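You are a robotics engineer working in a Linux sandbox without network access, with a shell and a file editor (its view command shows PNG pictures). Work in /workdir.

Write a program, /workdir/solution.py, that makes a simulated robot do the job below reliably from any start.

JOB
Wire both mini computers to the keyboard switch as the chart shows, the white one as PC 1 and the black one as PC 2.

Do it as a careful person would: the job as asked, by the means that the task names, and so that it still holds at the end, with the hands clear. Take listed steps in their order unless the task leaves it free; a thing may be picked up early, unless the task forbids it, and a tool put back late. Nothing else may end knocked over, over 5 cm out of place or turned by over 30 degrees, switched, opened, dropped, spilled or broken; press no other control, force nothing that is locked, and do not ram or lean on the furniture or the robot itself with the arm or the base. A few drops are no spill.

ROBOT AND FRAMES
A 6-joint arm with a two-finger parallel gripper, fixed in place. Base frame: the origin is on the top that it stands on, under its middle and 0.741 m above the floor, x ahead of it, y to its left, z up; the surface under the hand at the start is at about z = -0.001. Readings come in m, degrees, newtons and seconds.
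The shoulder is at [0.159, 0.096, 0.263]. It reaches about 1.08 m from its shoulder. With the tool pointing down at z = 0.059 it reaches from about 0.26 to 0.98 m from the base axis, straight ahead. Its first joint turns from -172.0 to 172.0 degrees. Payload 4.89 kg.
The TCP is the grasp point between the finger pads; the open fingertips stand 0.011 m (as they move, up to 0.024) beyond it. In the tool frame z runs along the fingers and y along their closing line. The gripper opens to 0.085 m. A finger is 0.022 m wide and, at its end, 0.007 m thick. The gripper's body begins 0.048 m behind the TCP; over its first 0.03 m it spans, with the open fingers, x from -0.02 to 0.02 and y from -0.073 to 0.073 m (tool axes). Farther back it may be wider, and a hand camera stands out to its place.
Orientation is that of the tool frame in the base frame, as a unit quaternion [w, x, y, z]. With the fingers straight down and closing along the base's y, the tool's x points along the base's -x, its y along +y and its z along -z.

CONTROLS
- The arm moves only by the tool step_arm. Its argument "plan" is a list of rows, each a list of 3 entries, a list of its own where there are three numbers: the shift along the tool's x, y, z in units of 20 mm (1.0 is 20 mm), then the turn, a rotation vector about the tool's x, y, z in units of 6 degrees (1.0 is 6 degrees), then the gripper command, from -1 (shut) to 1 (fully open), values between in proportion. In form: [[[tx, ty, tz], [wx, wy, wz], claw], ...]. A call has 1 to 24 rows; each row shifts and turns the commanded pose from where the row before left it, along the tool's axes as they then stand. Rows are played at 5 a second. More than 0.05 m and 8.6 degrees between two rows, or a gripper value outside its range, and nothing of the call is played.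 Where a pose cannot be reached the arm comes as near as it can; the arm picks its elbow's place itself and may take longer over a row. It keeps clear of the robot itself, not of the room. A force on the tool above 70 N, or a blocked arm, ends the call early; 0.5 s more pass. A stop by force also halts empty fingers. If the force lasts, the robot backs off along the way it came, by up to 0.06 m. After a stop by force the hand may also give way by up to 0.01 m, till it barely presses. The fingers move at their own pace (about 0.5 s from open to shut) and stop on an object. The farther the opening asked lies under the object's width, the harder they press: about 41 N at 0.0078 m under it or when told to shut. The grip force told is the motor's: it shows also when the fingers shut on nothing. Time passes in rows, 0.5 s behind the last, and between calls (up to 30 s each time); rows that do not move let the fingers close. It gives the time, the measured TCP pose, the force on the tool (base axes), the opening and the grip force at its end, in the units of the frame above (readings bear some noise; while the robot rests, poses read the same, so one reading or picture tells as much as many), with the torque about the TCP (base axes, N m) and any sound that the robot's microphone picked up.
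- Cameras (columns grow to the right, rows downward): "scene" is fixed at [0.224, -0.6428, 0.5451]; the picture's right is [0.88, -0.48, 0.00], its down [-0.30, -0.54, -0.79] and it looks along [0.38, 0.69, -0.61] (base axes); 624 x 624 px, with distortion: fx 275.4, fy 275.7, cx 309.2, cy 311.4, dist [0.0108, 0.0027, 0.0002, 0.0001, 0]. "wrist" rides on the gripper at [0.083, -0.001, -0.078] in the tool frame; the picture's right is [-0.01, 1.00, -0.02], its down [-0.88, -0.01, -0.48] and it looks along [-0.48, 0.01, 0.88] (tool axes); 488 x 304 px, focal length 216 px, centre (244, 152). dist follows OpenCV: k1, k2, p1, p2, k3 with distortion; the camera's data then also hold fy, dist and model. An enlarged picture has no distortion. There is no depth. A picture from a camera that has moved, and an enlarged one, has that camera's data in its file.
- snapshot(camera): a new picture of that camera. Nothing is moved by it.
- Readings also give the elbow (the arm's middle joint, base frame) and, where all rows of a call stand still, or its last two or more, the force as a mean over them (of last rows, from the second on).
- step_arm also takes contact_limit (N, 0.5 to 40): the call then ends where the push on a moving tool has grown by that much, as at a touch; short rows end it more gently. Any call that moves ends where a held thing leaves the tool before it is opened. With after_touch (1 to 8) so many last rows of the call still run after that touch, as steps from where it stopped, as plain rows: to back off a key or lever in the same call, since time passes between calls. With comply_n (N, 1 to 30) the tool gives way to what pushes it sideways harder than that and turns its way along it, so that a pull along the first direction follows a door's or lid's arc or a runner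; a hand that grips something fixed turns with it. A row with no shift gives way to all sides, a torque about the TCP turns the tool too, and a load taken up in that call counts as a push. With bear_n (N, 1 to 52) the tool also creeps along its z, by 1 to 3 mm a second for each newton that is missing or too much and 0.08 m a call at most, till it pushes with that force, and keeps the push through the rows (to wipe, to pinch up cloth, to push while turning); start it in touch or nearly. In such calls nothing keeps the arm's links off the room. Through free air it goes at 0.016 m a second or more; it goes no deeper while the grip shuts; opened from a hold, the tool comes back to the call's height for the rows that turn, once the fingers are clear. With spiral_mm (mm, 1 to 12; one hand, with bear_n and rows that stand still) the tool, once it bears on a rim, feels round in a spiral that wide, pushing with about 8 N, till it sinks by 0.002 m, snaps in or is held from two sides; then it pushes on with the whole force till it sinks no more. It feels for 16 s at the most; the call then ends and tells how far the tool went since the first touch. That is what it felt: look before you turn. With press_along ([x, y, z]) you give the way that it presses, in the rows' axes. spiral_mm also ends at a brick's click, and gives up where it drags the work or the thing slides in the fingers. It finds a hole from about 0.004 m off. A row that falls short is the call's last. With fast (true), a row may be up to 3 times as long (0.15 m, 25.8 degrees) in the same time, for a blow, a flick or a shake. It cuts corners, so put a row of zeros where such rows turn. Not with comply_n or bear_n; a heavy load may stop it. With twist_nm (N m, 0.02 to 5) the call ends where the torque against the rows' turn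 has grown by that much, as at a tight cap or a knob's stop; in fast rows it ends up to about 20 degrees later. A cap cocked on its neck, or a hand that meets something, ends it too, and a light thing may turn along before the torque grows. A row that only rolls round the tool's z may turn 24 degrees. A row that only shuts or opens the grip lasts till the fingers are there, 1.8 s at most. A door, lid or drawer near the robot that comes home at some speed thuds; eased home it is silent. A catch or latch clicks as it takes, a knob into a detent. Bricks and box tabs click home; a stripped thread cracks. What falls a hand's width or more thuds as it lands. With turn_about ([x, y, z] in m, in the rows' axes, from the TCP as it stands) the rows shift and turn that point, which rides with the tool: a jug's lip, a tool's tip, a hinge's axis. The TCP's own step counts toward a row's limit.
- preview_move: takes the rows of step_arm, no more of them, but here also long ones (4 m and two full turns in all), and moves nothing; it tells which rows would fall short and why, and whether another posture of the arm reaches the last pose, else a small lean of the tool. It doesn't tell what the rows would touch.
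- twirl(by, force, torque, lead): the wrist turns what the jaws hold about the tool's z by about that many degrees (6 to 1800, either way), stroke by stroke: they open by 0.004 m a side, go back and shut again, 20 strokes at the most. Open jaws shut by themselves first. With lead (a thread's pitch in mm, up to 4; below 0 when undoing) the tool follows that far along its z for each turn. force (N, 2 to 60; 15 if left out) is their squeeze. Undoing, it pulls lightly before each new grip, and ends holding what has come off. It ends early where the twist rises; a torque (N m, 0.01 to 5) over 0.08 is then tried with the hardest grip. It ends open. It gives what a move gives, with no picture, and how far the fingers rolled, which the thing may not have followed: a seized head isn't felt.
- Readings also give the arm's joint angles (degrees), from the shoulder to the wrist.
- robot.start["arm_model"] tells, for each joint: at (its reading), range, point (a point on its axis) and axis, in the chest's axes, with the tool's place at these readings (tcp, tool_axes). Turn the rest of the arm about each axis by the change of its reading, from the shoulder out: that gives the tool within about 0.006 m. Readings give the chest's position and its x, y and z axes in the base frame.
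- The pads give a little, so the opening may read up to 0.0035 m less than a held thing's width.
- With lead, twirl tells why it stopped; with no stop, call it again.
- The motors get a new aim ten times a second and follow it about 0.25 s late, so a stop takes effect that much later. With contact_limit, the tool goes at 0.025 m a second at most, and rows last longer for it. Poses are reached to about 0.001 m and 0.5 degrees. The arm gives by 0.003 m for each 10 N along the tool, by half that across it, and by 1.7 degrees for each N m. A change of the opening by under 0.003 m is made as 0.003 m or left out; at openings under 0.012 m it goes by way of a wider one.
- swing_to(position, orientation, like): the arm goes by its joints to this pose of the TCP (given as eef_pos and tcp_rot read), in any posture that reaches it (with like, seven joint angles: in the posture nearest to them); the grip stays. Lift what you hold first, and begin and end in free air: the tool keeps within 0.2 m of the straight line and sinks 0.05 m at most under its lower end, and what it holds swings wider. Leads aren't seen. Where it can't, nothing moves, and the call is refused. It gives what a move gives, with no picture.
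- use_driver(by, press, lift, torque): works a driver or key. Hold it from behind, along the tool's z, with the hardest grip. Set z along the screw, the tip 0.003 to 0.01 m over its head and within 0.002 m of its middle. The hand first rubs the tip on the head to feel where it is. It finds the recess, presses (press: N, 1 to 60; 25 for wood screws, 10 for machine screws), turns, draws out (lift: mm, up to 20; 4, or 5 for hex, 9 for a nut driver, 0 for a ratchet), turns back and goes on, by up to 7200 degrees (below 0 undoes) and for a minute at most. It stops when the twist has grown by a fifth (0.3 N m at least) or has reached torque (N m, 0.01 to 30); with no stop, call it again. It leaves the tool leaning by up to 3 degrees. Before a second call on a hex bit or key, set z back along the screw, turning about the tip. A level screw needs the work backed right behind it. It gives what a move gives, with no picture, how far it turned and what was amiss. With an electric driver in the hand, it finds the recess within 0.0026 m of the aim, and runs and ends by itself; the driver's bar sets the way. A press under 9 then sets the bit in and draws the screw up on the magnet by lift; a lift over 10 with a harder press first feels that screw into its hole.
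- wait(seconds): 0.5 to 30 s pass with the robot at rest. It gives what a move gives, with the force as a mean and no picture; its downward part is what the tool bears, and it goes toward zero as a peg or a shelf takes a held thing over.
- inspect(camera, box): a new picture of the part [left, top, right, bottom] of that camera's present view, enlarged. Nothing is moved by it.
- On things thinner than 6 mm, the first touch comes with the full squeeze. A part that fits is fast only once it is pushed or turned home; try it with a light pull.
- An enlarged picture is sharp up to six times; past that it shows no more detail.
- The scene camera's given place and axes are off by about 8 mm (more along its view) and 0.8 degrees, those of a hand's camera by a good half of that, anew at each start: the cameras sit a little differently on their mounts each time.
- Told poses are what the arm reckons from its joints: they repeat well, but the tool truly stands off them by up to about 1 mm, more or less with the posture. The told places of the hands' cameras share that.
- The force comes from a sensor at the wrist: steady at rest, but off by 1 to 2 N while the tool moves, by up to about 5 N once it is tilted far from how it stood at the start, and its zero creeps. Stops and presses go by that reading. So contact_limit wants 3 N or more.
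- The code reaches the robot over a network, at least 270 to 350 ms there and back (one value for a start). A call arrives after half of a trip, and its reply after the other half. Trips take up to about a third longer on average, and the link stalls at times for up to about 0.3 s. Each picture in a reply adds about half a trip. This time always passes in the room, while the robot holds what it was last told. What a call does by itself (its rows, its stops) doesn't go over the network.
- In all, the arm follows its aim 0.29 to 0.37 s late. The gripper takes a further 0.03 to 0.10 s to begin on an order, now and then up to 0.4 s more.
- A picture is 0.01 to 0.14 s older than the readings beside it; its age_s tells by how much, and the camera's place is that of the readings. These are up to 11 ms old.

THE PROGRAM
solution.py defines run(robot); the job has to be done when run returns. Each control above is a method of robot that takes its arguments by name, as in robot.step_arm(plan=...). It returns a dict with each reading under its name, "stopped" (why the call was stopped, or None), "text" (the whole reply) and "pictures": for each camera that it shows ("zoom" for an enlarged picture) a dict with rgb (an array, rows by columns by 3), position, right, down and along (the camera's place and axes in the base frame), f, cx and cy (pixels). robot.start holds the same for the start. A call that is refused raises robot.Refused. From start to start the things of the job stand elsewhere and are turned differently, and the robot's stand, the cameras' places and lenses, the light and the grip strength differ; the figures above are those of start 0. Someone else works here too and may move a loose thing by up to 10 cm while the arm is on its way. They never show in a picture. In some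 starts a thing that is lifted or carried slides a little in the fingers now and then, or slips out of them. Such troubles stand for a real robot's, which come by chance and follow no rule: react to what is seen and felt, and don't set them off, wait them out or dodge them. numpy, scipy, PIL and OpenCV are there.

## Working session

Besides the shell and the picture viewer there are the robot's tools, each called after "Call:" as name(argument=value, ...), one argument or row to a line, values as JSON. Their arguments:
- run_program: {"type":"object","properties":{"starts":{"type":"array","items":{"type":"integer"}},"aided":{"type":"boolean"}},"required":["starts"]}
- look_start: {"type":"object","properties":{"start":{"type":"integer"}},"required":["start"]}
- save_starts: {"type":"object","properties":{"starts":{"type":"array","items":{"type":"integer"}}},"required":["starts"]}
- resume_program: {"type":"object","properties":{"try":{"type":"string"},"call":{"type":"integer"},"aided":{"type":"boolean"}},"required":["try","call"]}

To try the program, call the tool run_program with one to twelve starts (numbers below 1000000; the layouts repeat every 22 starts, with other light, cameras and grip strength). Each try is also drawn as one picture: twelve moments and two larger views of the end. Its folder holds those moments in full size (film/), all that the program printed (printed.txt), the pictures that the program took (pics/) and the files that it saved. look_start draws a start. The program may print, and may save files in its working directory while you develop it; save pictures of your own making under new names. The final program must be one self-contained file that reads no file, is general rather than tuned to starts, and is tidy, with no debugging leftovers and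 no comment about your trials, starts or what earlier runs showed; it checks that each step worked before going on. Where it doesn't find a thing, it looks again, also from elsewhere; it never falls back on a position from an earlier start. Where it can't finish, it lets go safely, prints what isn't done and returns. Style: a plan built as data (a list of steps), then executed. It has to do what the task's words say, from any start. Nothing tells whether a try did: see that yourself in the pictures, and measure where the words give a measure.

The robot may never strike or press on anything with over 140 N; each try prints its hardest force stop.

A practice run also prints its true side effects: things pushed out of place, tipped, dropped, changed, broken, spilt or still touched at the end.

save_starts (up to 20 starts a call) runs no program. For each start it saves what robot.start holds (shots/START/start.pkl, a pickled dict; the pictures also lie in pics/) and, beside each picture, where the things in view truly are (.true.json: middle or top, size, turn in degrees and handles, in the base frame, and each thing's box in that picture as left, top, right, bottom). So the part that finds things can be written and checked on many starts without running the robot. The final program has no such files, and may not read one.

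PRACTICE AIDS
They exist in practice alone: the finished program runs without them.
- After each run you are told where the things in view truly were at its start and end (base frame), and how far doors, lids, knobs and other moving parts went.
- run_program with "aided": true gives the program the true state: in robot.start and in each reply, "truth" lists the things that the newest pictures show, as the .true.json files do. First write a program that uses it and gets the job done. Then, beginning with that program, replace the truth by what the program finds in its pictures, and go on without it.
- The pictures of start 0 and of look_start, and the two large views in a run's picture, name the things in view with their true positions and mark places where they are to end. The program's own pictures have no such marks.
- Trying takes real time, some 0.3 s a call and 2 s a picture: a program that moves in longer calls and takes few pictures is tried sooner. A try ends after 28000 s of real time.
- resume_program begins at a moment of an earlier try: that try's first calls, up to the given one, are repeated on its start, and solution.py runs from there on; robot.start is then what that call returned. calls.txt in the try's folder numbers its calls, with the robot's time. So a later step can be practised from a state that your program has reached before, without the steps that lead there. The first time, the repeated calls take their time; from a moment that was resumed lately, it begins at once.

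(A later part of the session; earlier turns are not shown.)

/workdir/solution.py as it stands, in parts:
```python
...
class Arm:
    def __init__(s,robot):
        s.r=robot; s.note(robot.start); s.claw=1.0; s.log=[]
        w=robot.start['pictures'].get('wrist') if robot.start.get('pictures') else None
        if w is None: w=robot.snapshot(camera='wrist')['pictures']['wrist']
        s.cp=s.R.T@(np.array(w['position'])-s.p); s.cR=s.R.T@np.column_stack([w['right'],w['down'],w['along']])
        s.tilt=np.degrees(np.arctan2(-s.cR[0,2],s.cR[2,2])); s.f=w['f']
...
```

View /tmp/a.png

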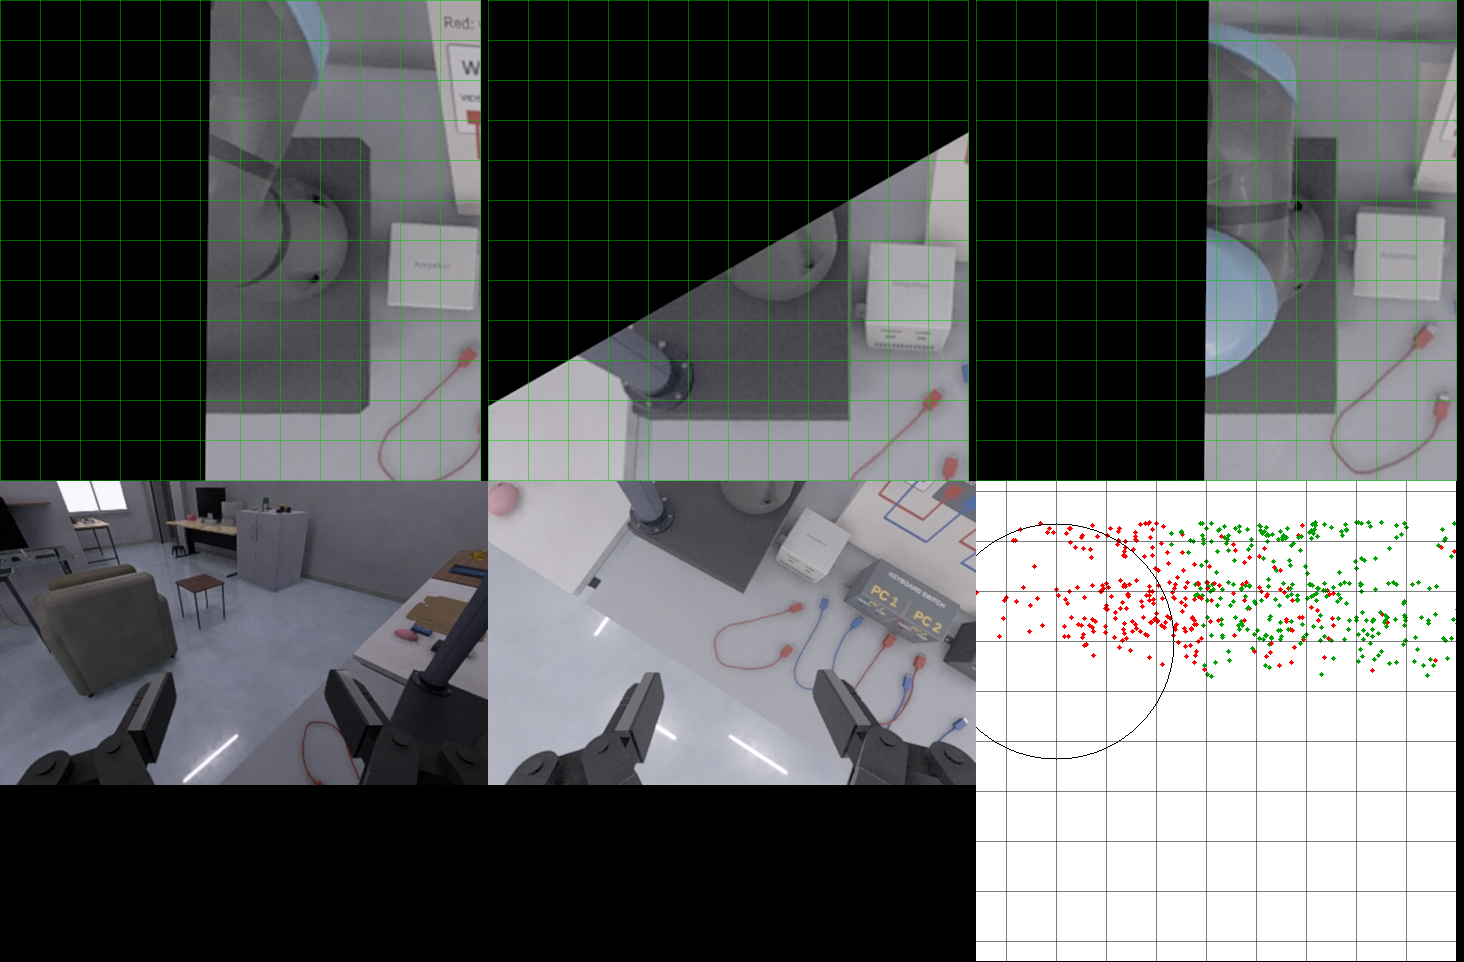

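```bash
cd /workdir/dev && cat > p1_base.py <<'EOF'
"""Wire a white and a black mini computer to a keyboard switch.

The hand camera is calibrated on the switch's lettering, the eight sockets are
triangulated and the four leads are traced.  From that a list of steps (one
plug, one socket each) is built and executed.  Lengths are in metres, forces in
newtons and angles in degrees.
"""
import itertools
from dataclasses import dataclass, field

import cv2
import numpy as np
from scipy import ndimage, optimize, special
from scipy.spatial.transform import Rotation

UP = np.array([0.0, 0.0, 1.0])
MM = 0.001


class Failed(Exception):
    """Something that was tried did not work."""


# ---------------------------------------------------------------- geometry

def unit(vector):
    return vector / np.linalg.norm(vector, axis=-1, keepdims=True)


def wrap(angle):
    return (angle + 180.0) % 360.0 - 180.0


def toward(heading):
    return np.array([np.cos(np.radians(heading)), np.sin(np.radians(heading)), 0.0])


def heading_of(vector):
    return np.degrees(np.arctan2(vector[1], vector[0]))


def turn(rotation_vector):
    return Rotation.from_rotvec(rotation_vector, degrees=True).as_matrix()


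def turn_between(first, second):
    """Rotation vector, in the first axes, that leads to the second axes."""
    return Rotation.from_matrix(first.T @ second).as_rotvec(degrees=True)


def level_axes(heading):
    """Axes with x along the heading and z up."""
    return turn(UP * heading)


def tool_axes(heading, lean):
    """Fingers down, camera side toward the heading, wrist leaning back from it."""
    return level_axes(heading) @ turn([0, -lean, 0]) @ np.diag([1.0, -1.0, -1.0])


def box_corners(low, high):
    return np.array(list(itertools.product(*zip(low, high))), float)


def box_distance(points, low, high):
    """Signed distance from points to an axis-aligned box."""
    excess = np.maximum(np.asarray(low) - points, points - np.asarray(high))
    return np.linalg.norm(np.maximum(excess, 0), axis=-1) + np.minimum(excess.max(-1), 0)


@dataclass(eq=False)
class Pose:
    place: np.ndarray
    axes: np.ndarray

    def out(self, points):
        """Points of this frame, in its parent frame."""
        return self.place + np.asarray(points) @ self.axes.T

    def into(self, points):
        return (np.asarray(points) - self.place) @ self.axes

    def __matmul__(self, other):
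        return Pose(self.out(other.place), self.axes @ other.axes)

    def inverse(self):
        return Pose(-self.place @ self.axes, self.axes.T)

    def shifted(self, shift):
        return Pose(self.place + shift, self.axes)

    @property
    def heading(self):
        return heading_of(self.axes[:, 0])


EOF
cat > p2_arm.py <<'EOF'
# --------------------------------------------------------------------- arm

FULL_OPENING = 0.085
FINGER_END = 0.024
FINGER_HALF_WIDTH = 0.011
FINGER_THICKNESS = 0.007
MOUNTING_PLATE = ((-0.16, -0.22, 0.06), (0.15, 0.13, 0.10))
WRIST_TO_COLUMN = 0.15


def hand_spheres(opening):
    """Rows of x, y, z, radius in the tool frame that fill the hand above its fingertips."""
    rows = [(0.078, 0, -0.088, 0.024), (0.052, 0, -0.108, 0.012)]
    rows += [(0, 0, z, 0.042) for z in (-0.125, -0.155, -0.185)]
    rows += [(-0.046, y, z, 0.013) for y in (-0.008, 0.008) for z in (-0.082, -0.11)]
    for side, x in itertools.product((-1, 1), (-0.008, 0.008)):
        pad = opening / 2
        knuckle, crank = np.array([pad + 0.018, -0.022]), np.array([0.054, -0.069])
        rows += [(x, side * (pad + 0.0035), z, 0.0035) for z in (0.012, 0.0, -0.01)]
        rows += [(x / 4, side * (pad + 0.009), z, 0.005) for z in (0.01, -0.004)]
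        rows += [(x, side * y, z, 0.01) for y, z in np.linspace(knuckle, crank, 5)]
        rows += [(x, side * 0.018, z, 0.012) for z in (-0.03, -0.055, -0.08)]
    return np.array(rows)


class Kinematics:
    """The arm with its elbow up.  A posture is: first joint, the wrist's distance
    and height from the shoulder, and the three wrist angles."""

    def __init__(self, start):
        model = start["arm_model"]
        point, axis = np.array(model["point"]), np.array(model["axis"])
        self.root = point[0] + start["chest position"]
        self.offset = (point[5] - point[0]) @ axis[1]
        self.upper = np.linalg.norm(np.cross(point[3] - point[1], axis[1]))
        self.fore = np.linalg.norm(np.cross(point[4] - point[3], axis[1]))
        self.wrist = abs((point[6] - point[5]) @ axis[5])
        self.hand = (model["tcp"] - point[5]) @ axis[6]
        self.roll_limit = model["range"][6][1]

    def posture(self, pose):
        along = pose.axes[:, 2]
        centre = pose.place - self.hand * along - self.root
        sine = self.offset / max(np.hypot(*centre[:2]), self.offset)
        first = heading_of(centre) - np.degrees(np.arcsin(sine))
        out, side = toward(first), toward(first + 90)
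        link = unit(np.cross(along, side))
        wrist = centre - self.wrist * link
        return np.array([first, wrist @ out, wrist[2], heading_of([link @ out, link[2]]),
                         np.degrees(np.arcsin(along @ side)),
                         heading_of([-link @ pose.axes[:, 0], link @ pose.axes[:, 1]])])

    def pose(self, posture):
        first, distance, height, pitch, sway, roll = posture
        axes = tool_axes(first, pitch) @ turn([sway, 0, 0])
        place = (self.root + distance * toward(first) + self.offset * toward(first + 90)
                 + height * UP + self.wrist * axes[:, 0] + self.hand * axes[:, 2])
        return Pose(place, axes @ turn([0, 0, roll + 180]))

    def reach_margin(self, posture):
        _, distance, height, _, _, roll = posture
        return min(np.hypot(max(distance, 0), max(height - 0.02, 0)) - WRIST_TO_COLUMN,
                   self.upper + self.fore - 0.012 - np.hypot(distance, height),
                   (self.roll_limit - 3 - abs(roll)) * 0.01)

    def link_spheres(self, posture):
        first, distance, height, pitch, _, _ = posture
        out, side = toward(first), self.offset * toward(first + 90)
        span = np.hypot(distance, height)
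        cosine = (span ** 2 + self.upper ** 2 - self.fore ** 2) / (2 * span * self.upper)
        rise = np.arctan2(height, distance) + np.arccos(np.clip(cosine, -1, 1))
        elbow = self.upper * (np.cos(rise) * out + np.sin(rise) * UP)
        wrist = distance * out + height * UP
        centre = wrist + side + self.wrist * tool_axes(first, pitch)[:, 0]
        places = np.vstack([np.linspace(side + elbow / 4, side + elbow, 5),
                            np.linspace(elbow, wrist, 6), wrist + side, centre])
        return np.column_stack([places + self.root, np.full(len(places), 0.055)])


class Arm:
    """Keeps the commanded pose, knows the obstacles and moves between them."""

    def __init__(self, robot):
        self.robot = robot
        self.model = Kinematics(robot.start)
        self.obstacles = {"plate": (Pose(np.zeros(3), np.eye(3)), *MOUNTING_PLATE)}
        self.claw = 1.0
        self.heard = []
        self.note(robot.start)
        self.aim = self.pose

    def note(self, reply):
        w, x, y, z = reply["tcp_rot"]
        self.pose = Pose(np.array(reply["eef_pos"]), Rotation.from_quat([x, y, z, w]).as_matrix())
        self.force = np.array(reply["force"])
        self.opening = reply["opening"]
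        if reply.get("heard"):
            self.heard.append(str(reply["heard"]))

    def clearance(self, pose, opening=None):
        """Least room that arm and hand have at a pose; below zero it cannot be taken."""
        posture = self.model.posture(pose)
        hand = hand_spheres(self.opening if opening is None else opening)
        hand[:, :3] = pose.out(hand[:, :3])
        spheres = np.vstack([hand, self.model.link_spheres(posture)])
        column = hand[:, :3] - self.model.root
        column[:, 2] = np.maximum(column[:, 2] - 0.02, 0)
        rooms = [self.model.reach_margin(posture),
                 (np.linalg.norm(column, axis=1) - hand[:, 3]).min() - 0.076]
        for frame, low, high in self.obstacles.values():
            rooms.append((box_distance(frame.into(spheres[:, :3]), low, high) - spheres[:, 3]).min())
        return min(rooms)

    def rows(self, poses):
        return [[(here.into(there.place) / 0.02).tolist(),
                 (turn_between(here.axes, there.axes) / 6).tolist(), self.claw]
                for here, there in zip([self.aim] + poses, poses)]

    def follow(self, poses, **options):
        """Goes through the poses; returns False if a force or a block ended it early."""
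        for index in range(0, len(poses), 24):
            part = poses[index:index + 24]
            reply = self.robot.step_arm(plan=self.rows(part), **options)
            self.note(reply)
            if reply["stopped"]:
                self.aim = self.pose
                return False
            self.aim = part[-1]
        return True

    def line(self, start, goal, step):
        swing = turn_between(start.axes, goal.axes)
        shift = goal.place - start.place
        count = int(max(np.linalg.norm(shift) / step, np.linalg.norm(swing) / 7)) + 1
        return [Pose(start.place + part * shift, start.axes @ turn(part * swing))
                for part in np.arange(1, count + 1) / count]

    def arc(self, start, goal, step):
        """Poses from start to goal along which the posture changes evenly."""
        ends = self.model.posture(start), self.model.posture(goal)
        rough = [self.model.pose(posture) for posture in np.linspace(*ends, 9)]
        rate = max(max(np.linalg.norm(b.place - a.place) / step,
                       np.linalg.norm(turn_between(a.axes, b.axes)) / 7)
                   for a, b in zip(rough, rough[1:]))
        between = np.linspace(*ends, int(8 * rate) + 2)[1:-1]
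        return [self.model.pose(posture) for posture in between] + [goal]

    def route(self, goal, step):
        """The lowest way to the goal that keeps clear, or None."""
        needed = min(0.01, self.clearance(self.aim) - 2 * MM, self.clearance(goal) - 2 * MM)
        lowest = min(self.aim.place[2], goal.place[2])
        for height in lowest + np.array([0, 0.03, 0.06, 0.1, 0.15, 0.22, 0.3]):
            start, end = (pose.shifted(UP * max(height - pose.place[2], 0))
                          for pose in (self.aim, goal))
            poses = self.arc(start, end, step)
            if start.place[2] > self.aim.place[2]:
                poses = self.line(self.aim, start, step) + poses
            if end.place[2] > goal.place[2]:
                poses += self.line(end, goal, step)
            if all(self.clearance(pose) >= needed for pose in poses):
                return poses
        return None

    def travel(self, goal, step=0.035):
        poses = self.route(goal, step)
        if poses is None:
            raise Failed("no clear way for the arm")
        if not self.follow(poses) or np.linalg.norm(self.pose.place - goal.place) > 0.01:
            raise Failed("the arm did not get through")

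    def slide(self, goal, step=0.01, **options):
        return self.follow(self.line(self.aim, goal, step), **options)

    def grip(self, opening):
        self.claw = float(np.clip(2 * opening / FULL_OPENING - 1, -1, 1))
        self.follow([self.aim])

    def rest(self):
        self.note(self.robot.wait(seconds=0.5))


EOF
cat > p3_camera.py <<'EOF'
# ------------------------------------------------------------------ camera

SIGHT_ANGLE = 17.0


class View:
    """A picture and the camera that took it.  The mount error (shift, rotation
    vector) is shared by all views of a camera and improves with calibration."""

    def __init__(self, picture, mount_error=np.zeros(6)):
        self.rgb = np.asarray(picture["rgb"], np.float32)
        axes = np.column_stack([picture[name] for name in ("right", "down", "along")])
        self.told = Pose(np.array(picture["position"]), Rotation.from_matrix(axes).as_matrix())
        self.focal = picture["f"]
        self.middle = np.array([picture["cx"], picture["cy"]]) - 0.5
        self.size = np.array(self.rgb.shape[1::-1])
        self.mount_error = mount_error

    @property
    def camera(self):
        return self.told @ Pose(self.mount_error[:3], turn(self.mount_error[3:]))

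    def project(self, points):
        seen = self.camera.into(points)
        return self.middle + self.focal * seen[..., :2] / np.maximum(seen[..., 2:], 1e-3)

    def on_level(self, pixels, height):
        """Where the rays through the pixels meet a level plane."""
        camera = self.camera
        flat = (pixels - self.middle) / self.focal
        rays = np.column_stack([flat, np.ones(len(flat))]) @ camera.axes.T
        return camera.place + rays * (height - camera.place[2]) / np.minimum(rays[:, 2:], -1e-3)

    def shows(self, points):
        pixels = self.project(points)
        return np.all((pixels >= 0) & (pixels <= self.size - 1), axis=-1)

    def sample(self, image, points):
        """Values of an image of this view at a grid of points in space."""
        pixels = self.project(points).astype(np.float32)
        return cv2.remap(image, pixels[..., 0], pixels[..., 1], cv2.INTER_LINEAR)

    def grey(self):
        return self.rgb @ np.float32([0.3, 0.59, 0.11])

    def tint(self, colour):
        """How strongly each pixel has a colour, once the light's cast is taken out."""
        sparse = self.rgb[::3, ::3].reshape(-1, 3) + 1
        level = sparse.mean(1, keepdims=True)
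        lit = level[:, 0] >= np.median(level)
        red, green, blue = np.moveaxis(self.rgb / np.median((sparse / level)[lit], axis=0), 2, 0)
        excess = {"red": red - green - np.maximum(green - blue, 0),
                  "blue": blue - red,
                  "orange": np.minimum(red, 1.25 * green) - blue}[colour]
        return excess / (red + green + blue + 20)


def plane_grid(middle, right, down, width, height, pitch):
    """Points of a picture that is laid flat on a plane."""
    across, along = (np.arange(-round(size / pitch / 2), round(size / pitch / 2) + 1) * pitch
                     for size in (width, height))
    return middle + across[None, :, None] * right + along[:, None, None] * down


def best_match(image, template):
    """Correlation and (row, column) of the template's middle where it fits best."""
    _, score, _, (column, row) = cv2.minMaxLoc(
        cv2.matchTemplate(image, template, cv2.TM_CCOEFF_NORMED))
    return score, (row + template.shape[0] // 2, column + template.shape[1] // 2)


class HandCamera:
    def __init__(self, robot, arm):
        self.robot = robot
        self.arm = arm
        self.mount_error = np.zeros(6)
        self.finder = View(robot.start["pictures"]["wrist"], self.mount_error)
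        self.mount = arm.pose.inverse() @ self.finder.told

    def viewpoint(self, target, heading, slant, distance, sight=SIGHT_ANGLE):
        """Tool pose that sees the target past the fingers, slant degrees off the vertical."""
        axes = tool_axes(heading, slant + sight)
        place = target - distance * tool_axes(heading, slant)[:, 2]
        return Pose(place - axes @ self.mount.place, axes)

    def face(self, target, heading, slant, distance, sight=SIGHT_ANGLE):
        """Goes to the free viewpoint that is most like the one asked for."""
        changes = itertools.product((0, 15, -15, 30, -30, 50, -50, 80, -80),
                                    (0, 10, -10, 20, -20), (0, 0.03, 0.06, 0.1, 0.16))
        for swing, tilt, back in sorted(changes, key=lambda c: abs(c[0]) + 2 * abs(c[1]) + 400 * c[2]):
            pose = self.viewpoint(target, heading + swing, slant + tilt, distance + back, sight)
            if self.arm.clearance(pose) > 0.015 and self.arm.route(pose, 0.035):
                self.arm.travel(pose)
                self.arm.rest()
                return
        raise Failed("no free viewpoint")

    def picture(self, points=None):
        """The whole view, or the part of it that holds the points, enlarged."""
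        size = self.finder.size
        low, high = np.zeros(2), size
        if points is not None:
            self.finder.told = self.arm.pose @ self.mount
            pixels = self.finder.project(points)
            half = size / 2 * np.clip((np.ptp(pixels, axis=0) / size).max(), 1 / 6, 1)
            middle = np.clip((pixels.min(0) + pixels.max(0)) / 2, half, size - half)
            low, high = middle - half, middle + half
        reply = self.robot.inspect(camera="wrist", box=[int(round(edge)) for edge in (*low, *high)])
        return View(reply["pictures"]["zoom"], self.mount_error)


EOF
cat > p4_devices.py <<'EOF'
# ----------------------------------------------------------------- devices
# Nominal measures in mm; the scale of the whole set is measured.  The bench
# frame lies on the table under the middle of the switch's front: x along the
# fronts, y into the sockets.

SOCKET_HEIGHT = 40
SWITCH_HEIGHT = 80
PORT_PAIRS = ((-276, -228), (-78, -32), (32, 78), (228, 276))
CASES = (((-313, 0, 0), (-191, 118, 72)), ((-104, 0, 0), (104, 98, 80)),
         ((191, 0, 0), (313, 118, 72)))
HOLES = {"red": (15.15, 5.6), "blue": (13.2, 5.6)}
RIM = 0.67
SWITCH_TITLE = (("P", -86.5, -69.1), ("C", -67.2, -47.6), ("1", -37.2, -22.4),
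                ("P", 23.4, 40.8), ("C", 42.7, 62.3), ("2", 71.9, 86.9))
TITLE_MIDDLES = np.array([(x, y, SWITCH_HEIGHT) for x, y in (
    (-78.9, 25.4), (-58.3, 23.5), (-30.1, 22.3), (30.6, 25.4), (51.2, 23.5), (79.4, 22.9))])
TITLE_MIDDLE = (0, 23.3, SWITCH_HEIGHT)
TITLE_HEIGHT = 21
LABELS = {"red": (("V", -16.3, -9.2), ("I", -8.5, -6.9), ("D", -5.6, 0.9), ("E", 2.1, 8.0),
                  ("O", 8.8, 16.3)),
          "blue": (("U", -11.1, -4.5), ("S", -3.5, 3.1), ("B", 4.3, 11.2))}
LABEL_HEIGHT = 7.7
LABEL_ABOVE_SOCKET = 14.2
TITLE_VIEWS = ((0, 0, 0.26, 12), (-55, 5, 0.24, 17), (55, 5, 0.24, 17), (0, -12, 0.17, 26))
SWITCH_VIEWS = ((30, 50, 0.23), (0, 62, 0.25), (-25, 48, 0.23))
COMPUTER_VIEWS = ((25, 50, 0.22), (0, 58, 0.23), (0, 25, 0.2))


@dataclass(eq=False)
class Socket:
    device: str
    colour: str
    pose: Pose

    def __str__(self):
        return f"the {'video' if self.colour == 'red' else 'USB'} socket of {self.device}"


@dataclass
class Bench:
    frame: Pose
    scale: float
    sockets: list = field(default_factory=list)

    def at(self, nominal):
        return self.frame.out(np.asarray(nominal) * self.scale * MM)

    @property
    def inward(self):
        return self.frame.heading + 90

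    def cases(self):
        return [np.array(case) * self.scale * MM for case in CASES]

    def obstacles(self):
        """The cases, the table, and the room behind them that chart and wall may take."""
        boxes = self.cases() + [((-2, -2, -1), (2, 2, 0)), ((-2, 0.32, 0), (2, 1, 2)),
                                ((-0.3, 0.1, 0), (0.3, 0.4, 0.1)),
                                ((-0.3, 0.14, 0), (0.3, 0.4, 0.2)),
                                ((-0.3, 0.19, 0), (0.3, 0.4, 0.29))]
        return {index: (self.frame, *box) for index, box in enumerate(boxes)}

    @classmethod
    def through(cls, nominal, measured):
        """The level bench that brings nominal points closest to where they were measured."""
        model, seen = ((points[:, 0] + 1j * points[:, 1]) for points in (nominal * MM, measured))
        model = model - model.mean()
        factor = np.vdot(model, seen - seen.mean()) / np.vdot(model, model)
        axes = level_axes(np.angle(factor, deg=True))
        origin = measured.mean(0) - axes @ nominal.mean(0) * abs(factor) * MM
        return cls(Pose(origin, axes), abs(factor))


def draw_letters(canvas, letters, row, height, pitch):
    """Draws bold capitals, each between its left and right edge, about the middle column."""
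    for letter, left, right in letters:
        glyph = np.zeros((140, 140), np.uint8)
        cv2.putText(glyph, letter, (20, 115), cv2.FONT_HERSHEY_SIMPLEX, 4, 255, 20)
        x, y, wide, high = cv2.boundingRect(glyph)
        first, last = (round(canvas.shape[1] / 2 + edge / pitch) for edge in (left, right))
        top, bottom = (round(row + 0.5 + side * height / pitch / 2) for side in (-1, 1))
        canvas[top:bottom, first:last] = cv2.resize(
            glyph[y:y + high, x:x + wide], (last - first, bottom - top),
            interpolation=cv2.INTER_AREA) / 255


def find_title(view):
    """A rough bench from the orange 'PC 1 | PC 2' on the switch's top, or None."""
    pitch = 2
    title = np.zeros((111, 111), np.float32)
    draw_letters(title, SWITCH_TITLE, 55, TITLE_HEIGHT, pitch)
    title[45:66, 55] = 0.7
    title = cv2.GaussianBlur(title, (0, 0), 1.0)
    under = np.append(view.camera.place[:2], SWITCH_HEIGHT * MM)
    grid = plane_grid(under, toward(0), toward(-90), 1.1, 1.1, pitch * MM)
    orange = view.sample(np.clip(view.tint("orange") - 0.05, 0, 0.15), grid)
    orange[::2, ::2] += 0.004
    found = []
    for heading, scale in itertools.product(range(0, 360, 4), (0.88, 0.94, 1.0, 1.06)):
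        pattern = cv2.warpAffine(title, cv2.getRotationMatrix2D((55, 55), heading, scale), (111, 111))
        found.append((*best_match(orange, pattern), heading, scale))
    score, cell, heading, scale = max(found)
    if score < 0.55:
        return None
    axes = level_axes(heading)
    return Bench(Pose(grid[cell] - axes @ TITLE_MIDDLE * scale * MM, axes), scale)


def title_marks(view, bench):
    """Pixels of the middles of those title letters that show whole, by letter index."""
    pitch = 0.25
    right, inward, _ = bench.frame.axes.T
    grid = plane_grid(bench.at(TITLE_MIDDLE), right, -inward, 0.25, 0.1, pitch * bench.scale * MM)
    orange = view.sample(view.tint("orange"), grid)
    title = np.zeros((111, 741), np.float32)
    draw_letters(title, SWITCH_TITLE, 55, TITLE_HEIGHT, pitch)
    score, cell = best_match(cv2.GaussianBlur(np.clip(orange, 0, None), (0, 0), 5),
                             cv2.GaussianBlur(title, (0, 0), 5))
    if score < 0.45:
        return {}
    peak = cv2.dilate(cv2.GaussianBlur(orange, (0, 0), 2), np.ones((25, 25), np.uint8))
    count, _, stats, middles = cv2.connectedComponentsWithStats(
        np.uint8(orange > np.maximum(0.45 * peak, 0.04)))
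    expected = bench.at(TITLE_MIDDLES) + grid[cell] - bench.at(TITLE_MIDDLE)
    marks = {}
    for blob in range(1, count):
        wide, high = stats[blob, 2:4] * pitch
        place = grid[0, 0] + (right * middles[blob, 0] - inward * middles[blob, 1]) * pitch * bench.scale * MM
        misses = np.linalg.norm(expected - place, axis=1)
        _, left, right_edge = SWITCH_TITLE[misses.argmin()]
        if misses.min() < 8 * MM and abs(high - TITLE_HEIGHT) < 3 and abs(wide - right_edge + left) < 3:
            marks[int(misses.argmin())] = view.project(place)
    return marks


def soft_box(x, y, width, height, blur):
    return ((special.erf((x + width / 2) / blur) - special.erf((x - width / 2) / blur))
            * (special.erf((y + height / 2) / blur) - special.erf((y - height / 2) / blur)) / 4)


def read_socket(view, bench, place):
    """Finds a socket near a place by its label and rim.

    Returns its pixel, the colour of lead that the label asks for and whether the
    case is lighter than the lettering; None if it does not show."""
    pitch, size = 0.25, bench.scale * MM
    right, grey = bench.frame.axes[:, 0], view.grey()
    above = UP * LABEL_ABOVE_SOCKET * size
    grid = plane_grid(place + above, right, -UP, 54 * size, 28 * size, pitch * size)
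    image = view.sample(grey, grid)
    found = []
    for colour, light in itertools.product(LABELS, (False, True)):
        label = np.zeros((41, 145), np.float32)
        draw_letters(label, LABELS[colour], 20, LABEL_HEIGHT, pitch)
        label = cv2.GaussianBlur(label, (0, 0), 1.2)
        found.append((*best_match(image, -label if light else label), colour, light))
    score, cell, colour, light = max(found)
    middle = grid[cell] - above
    grid = plane_grid(middle, right, -UP, 21 * size, 11 * size, 0.15 * size)
    if score < 0.55 or not view.shows(grid).all():
        return None
    values = view.sample(grey, grid).ravel()
    x, y = (((grid - middle) @ axis).ravel() / size for axis in (right, UP))
    width, height = HOLES[colour]

    def misfit(guess):
        across, upward, blur = x - guess[0], y - guess[1], guess[2]
        parts = np.column_stack([np.ones_like(x), x, y, soft_box(across, upward, width, height, blur),
                                 soft_box(across, upward, width + 2 * RIM, height + 2 * RIM, blur)])
        return parts @ np.linalg.lstsq(parts, values, rcond=None)[0] - values

    fit = optimize.least_squares(misfit, [0, 0, 0.4], bounds=([-2, -2, 0.1], [2, 2, 1.2]))
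    if fit.fun.var() > 0.5 * values.var() or np.abs(fit.x[:2]).max() > 1.2:
        return None
    return view.project(middle + (fit.x[0] * right + fit.x[1] * UP) * size), colour, light


def adjust(camera, sightings, guesses):
    """Solves for the hand camera's mount error and the sighted points together.

    A sighting is (view, point index, pixel, weight)."""
    by_view = {}
    for view, *rest in sightings:
        by_view.setdefault(view, []).append(rest)
    groups = [(view, *map(np.array, zip(*rows))) for view, rows in by_view.items()]

    def misfit(values):
        camera.mount_error[:] = values[:6]
        points = values[6:].reshape(-1, 3)
        parts = [values[:3] * 0.02, values[3:6] * 0.0002, (points - guesses).ravel() * 0.003]
        for view, indices, pixels, weights in groups:
            distances = np.linalg.norm(points[indices] - view.told.place, axis=1)
            parts.append(((view.project(points[indices]) - pixels)
                          * (weights * distances / view.focal)[:, None]).ravel())
        return np.concatenate(parts) / MM

    fit = optimize.least_squares(misfit, np.append(camera.mount_error, guesses), x_scale="jac",
                                 loss="soft_l1", f_scale=0.15, max_nfev=40)
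    misfit(fit.x)
    return fit.x[6:].reshape(-1, 3)


def search_bearings(robot):
    """Bearings at which to look for the switch: first where the scene camera sees red."""
    view = View(robot.start["pictures"]["scene"])
    pixels = np.argwhere(view.tint("red") > 0.07)[:, ::-1]
    places = view.on_level(pixels, 0.0)
    places = places[np.linalg.norm(places, axis=1) < 0.95]
    if len(places) < 20:
        places = np.array([robot.start["eef_pos"]])
    first = heading_of(unit(places).mean(0))
    bearings = [wrap(first + change) for change in (0, -25, 25, -60, 60, -100, 100)]
    return [bearing for bearing in bearings if -80 < bearing < 150]


def find_switch(robot, arm, camera):
    arm.slide(arm.aim.shifted(UP * max(0.38 - arm.aim.place[2], 0)), 0.03)
    for bearing in search_bearings(robot):
        for swing in (90, 150):
            arm.travel(Pose(0.5 * toward(bearing - 8) + 0.38 * UP, tool_axes(bearing + swing, 10)))
            bench = find_title(camera.picture())
            if bench is not None:
                return bench
    raise Failed("the keyboard switch was not found")


class BenchSurvey:
    """Collects sightings of the title letters and the sockets, and solves for them."""

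    LETTERS = len(TITLE_MIDDLES)
    NOMINAL = np.vstack([TITLE_MIDDLES, [(x, 0, SOCKET_HEIGHT) for x in np.ravel(PORT_PAIRS)]])

    def __init__(self, arm, camera, bench):
        self.arm, self.camera, self.bench = arm, camera, bench
        self.title_views = []
        self.socket_views = []
        self.readings = {}
        self.points = bench.at(self.NOMINAL)
        arm.obstacles.update(bench.obstacles())

    def shoot_title(self):
        corners = box_corners((-105, -5, SWITCH_HEIGHT), (105, 52, SWITCH_HEIGHT))
        self.title_views.append(self.camera.picture(self.bench.at(corners)))

    def look_at_title(self, swing, *viewpoint):
        self.camera.face(self.bench.at(TITLE_MIDDLE), self.bench.inward + swing, *viewpoint)
        self.shoot_title()

    def look_at_ports(self, pairs, swing, *viewpoint):
        middle = np.mean([PORT_PAIRS[pair] for pair in pairs])
        self.camera.face(self.bench.at((middle, 0, SOCKET_HEIGHT + 12)),
                         self.bench.inward + swing, *viewpoint)
        for pair in pairs:
            left, right = PORT_PAIRS[pair]
            corners = box_corners((left - 25, 0, 28), (right + 25, 0, 66))
            self.socket_views.append((self.camera.picture(self.bench.at(corners)), pair))

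    def solve(self):
        sightings = [(view, index, pixel, 0.4) for view in self.title_views
                     for index, pixel in title_marks(view, self.bench).items()]
        self.readings = {index: [] for index in range(self.LETTERS, len(self.NOMINAL))}
        for (view, pair), side in itertools.product(self.socket_views, (0, 1)):
            index = self.LETTERS + 2 * pair + side
            reading = read_socket(view, self.bench, self.points[index])
            if reading is not None:
                sightings.append((view, index, reading[0], 1.0))
                self.readings[index].append(reading[1:])
        counts = np.bincount([sighting[1] for sighting in sightings], minlength=len(self.NOMINAL))
        fixed = counts >= 2
        if fixed.sum() < 3:
            raise Failed("the switch's lettering could not be measured")
        self.points = adjust(self.camera, sightings, self.points)
        self.bench = Bench.through(self.NOMINAL[fixed], self.points[fixed])
        self.points[~fixed] = self.bench.at(self.NOMINAL[~fixed])
        self.arm.obstacles.update(self.bench.obstacles())

    def unsure_pairs(self):
        return sorted({(index - self.LETTERS) // 2 for index, readings in self.readings.items()
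                       if len(readings) < 2 or len(set(readings)) > 1})

    def run(self):
        for viewpoint in TITLE_VIEWS:
            self.look_at_title(*viewpoint)
        self.solve()
        for viewpoint in SWITCH_VIEWS:
            self.look_at_ports((1, 2), *viewpoint)
            self.shoot_title()
        self.solve()
        for pair, viewpoint in itertools.product((0, 3), COMPUTER_VIEWS):
            self.look_at_ports((pair,), *viewpoint)
        self.solve()
        for viewpoint in ((15, 40, 0.2), (-20, 45, 0.22), (40, 55, 0.25)):
            for pair in self.unsure_pairs():
                self.look_at_ports((pair,), *viewpoint)
                self.solve()
        self.name_sockets()
        return self.bench

    def name_sockets(self):
        for index, readings in self.readings.items():
            if len(readings) < 2:
                raise Failed("a socket was not found")
            colour, light = max(readings, key=readings.count)
            computer = "the white computer" if light else "the black computer"
            device = {1: "PC 1", 2: "PC 2"}.get((index - self.LETTERS) // 2, computer)
            pose = Pose(self.points[index], level_axes(self.bench.inward))
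            self.bench.sockets.append(Socket(device, colour, pose))
        if len({str(socket) for socket in self.bench.sockets}) < len(self.readings):
            raise Failed("the sockets could not be told apart")


EOF
cat > shim.py <<'EOF'

# ---- development only
import pickle, time, traceback
class Spy:
    def __init__(s, robot):
        s._r=robot; s.start=robot.start; s.Refused=robot.Refused; s.log=[('start',{},robot.start)]; s.truth=robot.start.get('truth')
    def __getattr__(s, name):
        f=getattr(s._r,name)
        def call(**kw):
            o=f(**kw); s.log.append((name,kw,o))
            if o.get('truth'): s.truth=o['truth']
            if o.get('stopped'): print('  [%d] stopped:'%(len(s.log)-1),o['stopped'][:90],o.get('force'))
            if o.get('heard'): print('  [%d] heard:'%(len(s.log)-1),o['heard'])
            return o
        return call
np.set_printoptions(suppress=True,linewidth=200)
_run=run
def run(robot):
    global SPY
    SPY=Spy(robot); t=time.time(); c=time.process_time()
    try: _run(SPY)
    except Exception: traceback.print_exc(file=__import__('sys').stdout)
    pickle.dump(SPY.log,open('log.pkl','wb')); print('real %.0f cpu %.0f'%(time.time()-t,time.process_time()-c))
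EOF
cat > e5.py <<'EOF'
def run(robot):
    arm=Arm(robot); camera=HandCamera(robot,arm)
    bench=find_switch(robot,arm,camera); rough=bench
    sv=BenchSurvey(arm,camera,bench); bench=sv.run()
    out=open('out.txt','w')
    print('rough err',np.round(bench.frame.into(rough.frame.place)*1000),round(wrap(rough.frame.heading-bench.frame.heading),1),'bench',np.round(bench.frame.place,4),round(bench.frame.heading,2),round(bench.scale,4),'root',np.round(bench.frame.into(arm.model.root),3),'mount',np.round(camera.mount_error*[1e3,1e3,1e3,1,1,1],2),[len(r) for r in sv.readings.values()],file=out)
    print(np.round((bench.frame.into(sv.points)-sv.NOMINAL*bench.scale*MM).T*1000,2),file=out)
    for x,y in ((0.2,-0.1),(0.2,-0.24),(-0.18,-0.24),(-0.18,-0.1)):
        camera.face(bench.frame.out([x,y,0]),bench.inward,0,0.34); camera.picture()
    camera.face(bench.frame.out([0,-0.17,0]),bench.inward,5,0.5); camera.picture()
    s=bench.sockets[0]
    arm.travel(Pose(s.pose.out([-0.1,-0.12,0.08]),tool_axes(bench.inward,40))); arm.grip(0.02)
    for roll in (0,4,8,15):
        line=''
        for lean in range(10,75,5):
            axes=level_axes(bench.inward)@turn([roll,0,0])@tool_axes(0,lean)
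            P=Pose(s.pose.out([-0.016,0,0])-axes[:,2]*0.02,axes)
            o=robot.preview_move(plan=arm.rows([P])); t=o['text']
            line+=' %d:%s%.0f'%(lean,'OK' if 'every' in t else 'alt' if 'another' in t else 'no',arm.clearance(P)*1000)
        print(roll,line,file=out)
    out.close()
    pickle.dump((bench.frame.place,bench.frame.axes,bench.scale,sv.points,camera.mount_error),open('bench.pkl','wb'))
EOF
cat p1_base.py p2_arm.py p3_camera.py p4_devices.py > sol.py; cat sol.py e5.py shim.py > ../solution.py
cat > t5.py <<'EOF'
from sol import *
import pickle,time,types
for i in range(10):
    S=pickle.load(open(f'../shots/{i}/start.pkl','rb')); r=types.SimpleNamespace(start=S); a=Arm(r); q=a.model.posture(a.pose); P=a.model.pose(q)
    t=time.time(); b=find_title(View(S['pictures']['wrist']))
    print(i,np.round(q,2),S['joint angles'][6],np.abs(P.place-a.pose.place).max()<1e-9,np.abs(P.axes-a.pose.axes).max()<1e-9,np.round(search_bearings(r)[0]),b and (np.round(b.frame.place,3),round(b.frame.heading),b.scale),round(time.time()-t,1))
L=pickle.load(open('../runs/004_start0/log.pkl','rb'))
b=find_title(View(pickle.load(open('../runs/003_start0/log.pkl','rb'))[1]['pic'])); print(b)
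cam=types.SimpleNamespace(mount_error=np.zeros(6)); sv=BenchSurvey(a,cam,b); vs=[View(l['pic'],cam.mount_error) for l in L]
sv.title_views=vs[:3]; t=time.time(); sv.solve(); print(sv.bench.frame.place,sv.bench.scale,cam.mount_error,time.time()-t)
sv.title_views=vs[:7]; sv.socket_views=[(vs[i],p) for i in (3,4,5,6,7,8) for p in (1,2)]; sv.solve(); sv.socket_views+=[(vs[i],3) for i in (9,10,11,12)]+[(vs[i],0) for i in (13,14,15,16)]
sv.solve(); print(sv.bench.frame.place,sv.bench.scale,cam.mount_error,time.time()-t,[len(r) for r in sv.readings.values()],[len(title_marks(v,sv.bench)) for v in vs[:7]]); sv.name_sockets(); print([(str(s),np.round(s.pose.place,4).tolist()) for s in sv.bench.sockets])
EOF
python3 t5.py
```

```text
0 [-45.8    0.33   0.34   0.    -0.16 -45.8 ] -45.8 True True -19.0 (array([ 0.458, -0.101,  0.01 ]), -4, 0.88) 2.3
1 [47.58  0.32  0.3   0.    0.   47.58] 47.5 True True 29.0 (array([0.412, 0.295, 0.01 ]), 44, 0.88) 2.1
2 [-63.47   0.34   0.31   0.     0.   -63.47] -63.5 True True -22.0 (array([ 0.486, -0.04 ,  0.005]), 0, 0.94) 2.0
3 [ 9.551e+01  5.100e-01  2.700e-01 -1.100e-01  1.000e-02  9.563e+01] 95.6 True True 82.0 (array([0.058, 0.491, 0.005]), 92, 0.94) 1.9
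4 [-81.04   0.46   0.3    0.     0.   -81.04] -81.1 True True -31.0 None 2.1
5 [50.9   0.35  0.28  0.    0.   51.01] 50.9 True True 41.0 (array([0.369, 0.325, 0.005]), 44, 0.94) 2.0
6 [36.42  0.45  0.32  0.    0.   36.42] 36.5 True True 40.0 (array([0.393, 0.331, 0.005]), 40, 0.94) 2.2
7 [ 9.39  0.35  0.25  0.11 -0.02  9.39] 9.4 True True 87.0 None 2.1
8 [84.16  0.36  0.35  0.    0.   84.28] 84.3 True True 38.0 (array([0.202, 0.439, 0.005]), 84, 0.94) 2.3
9 [7.3  0.34 0.25 0.   0.   7.3 ] 7.3 True True 85.0 None 2.1
Bench(frame=Pose(place=array([ 0.46457219, -0.09814865,  0.0048    ]), axes=array([[ 0.99756405,  0.06975647,  0.        ],
       [-0.06975647,  0.99756405,  0.        ],
       [ 0.        ,  0.        ,  1.        ]])), scale=0.94, sockets=[])
[ 0.46427064 -0.09861003  0.01193944] 0.8922766502672026 [-2.61198534e-03  8.95869612e-04  6.60304234e-05 -1.73456481e-01
 -1.09789348e-01 -3.16430521e-02] 0.2705707550048828
[ 0.46356472 -0.09955566 -0.00102734] 0.9324639203907537 [-0.00481647  0.00215966 -0.00100912 -0.1240365   0.35543343  0.26161961] 4.303635120391846 [3, 4, 5, 5, 5, 5, 4, 3] [6, 6, 6, 4, 6, 6, 0]
[('the video socket of the white computer', [0.2066, -0.0845, 0.0363]), ('the USB socket of the white computer', [0.2513, -0.0869, 0.0361]), ('the video socket of PC 1', [0.391, -0.0955, 0.0365]), ('the USB socket of PC 1', [0.4338, -0.098, 0.0364]), ('the video socket of PC 2', [0.4933, -0.1015, 0.0362]), ('the USB socket of PC 2', [0.5362, -0.1039, 0.0361]), ('the video socket of the black computer', [0.6758, -0.1113, 0.0361]), ('the USB socket of the black computer', [0.7206, -0.1139, 0.036])]
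```

```bash
cd /workdir/dev && sed -i 's/^TITLE_VIEWS = .*/TITLE_VIEWS = ((0, 0, 0.26, 12), (-55, 22, 0.24, 17), (55, 22, 0.24, 17), (0, -10, 0.17, 24))/' p4_devices.py && cat p1_base.py p2_arm.py p3_camera.py p4_devices.py > sol.py; cat sol.py e5.py shim.py > ../solution.py
```

```text
(no output)
```

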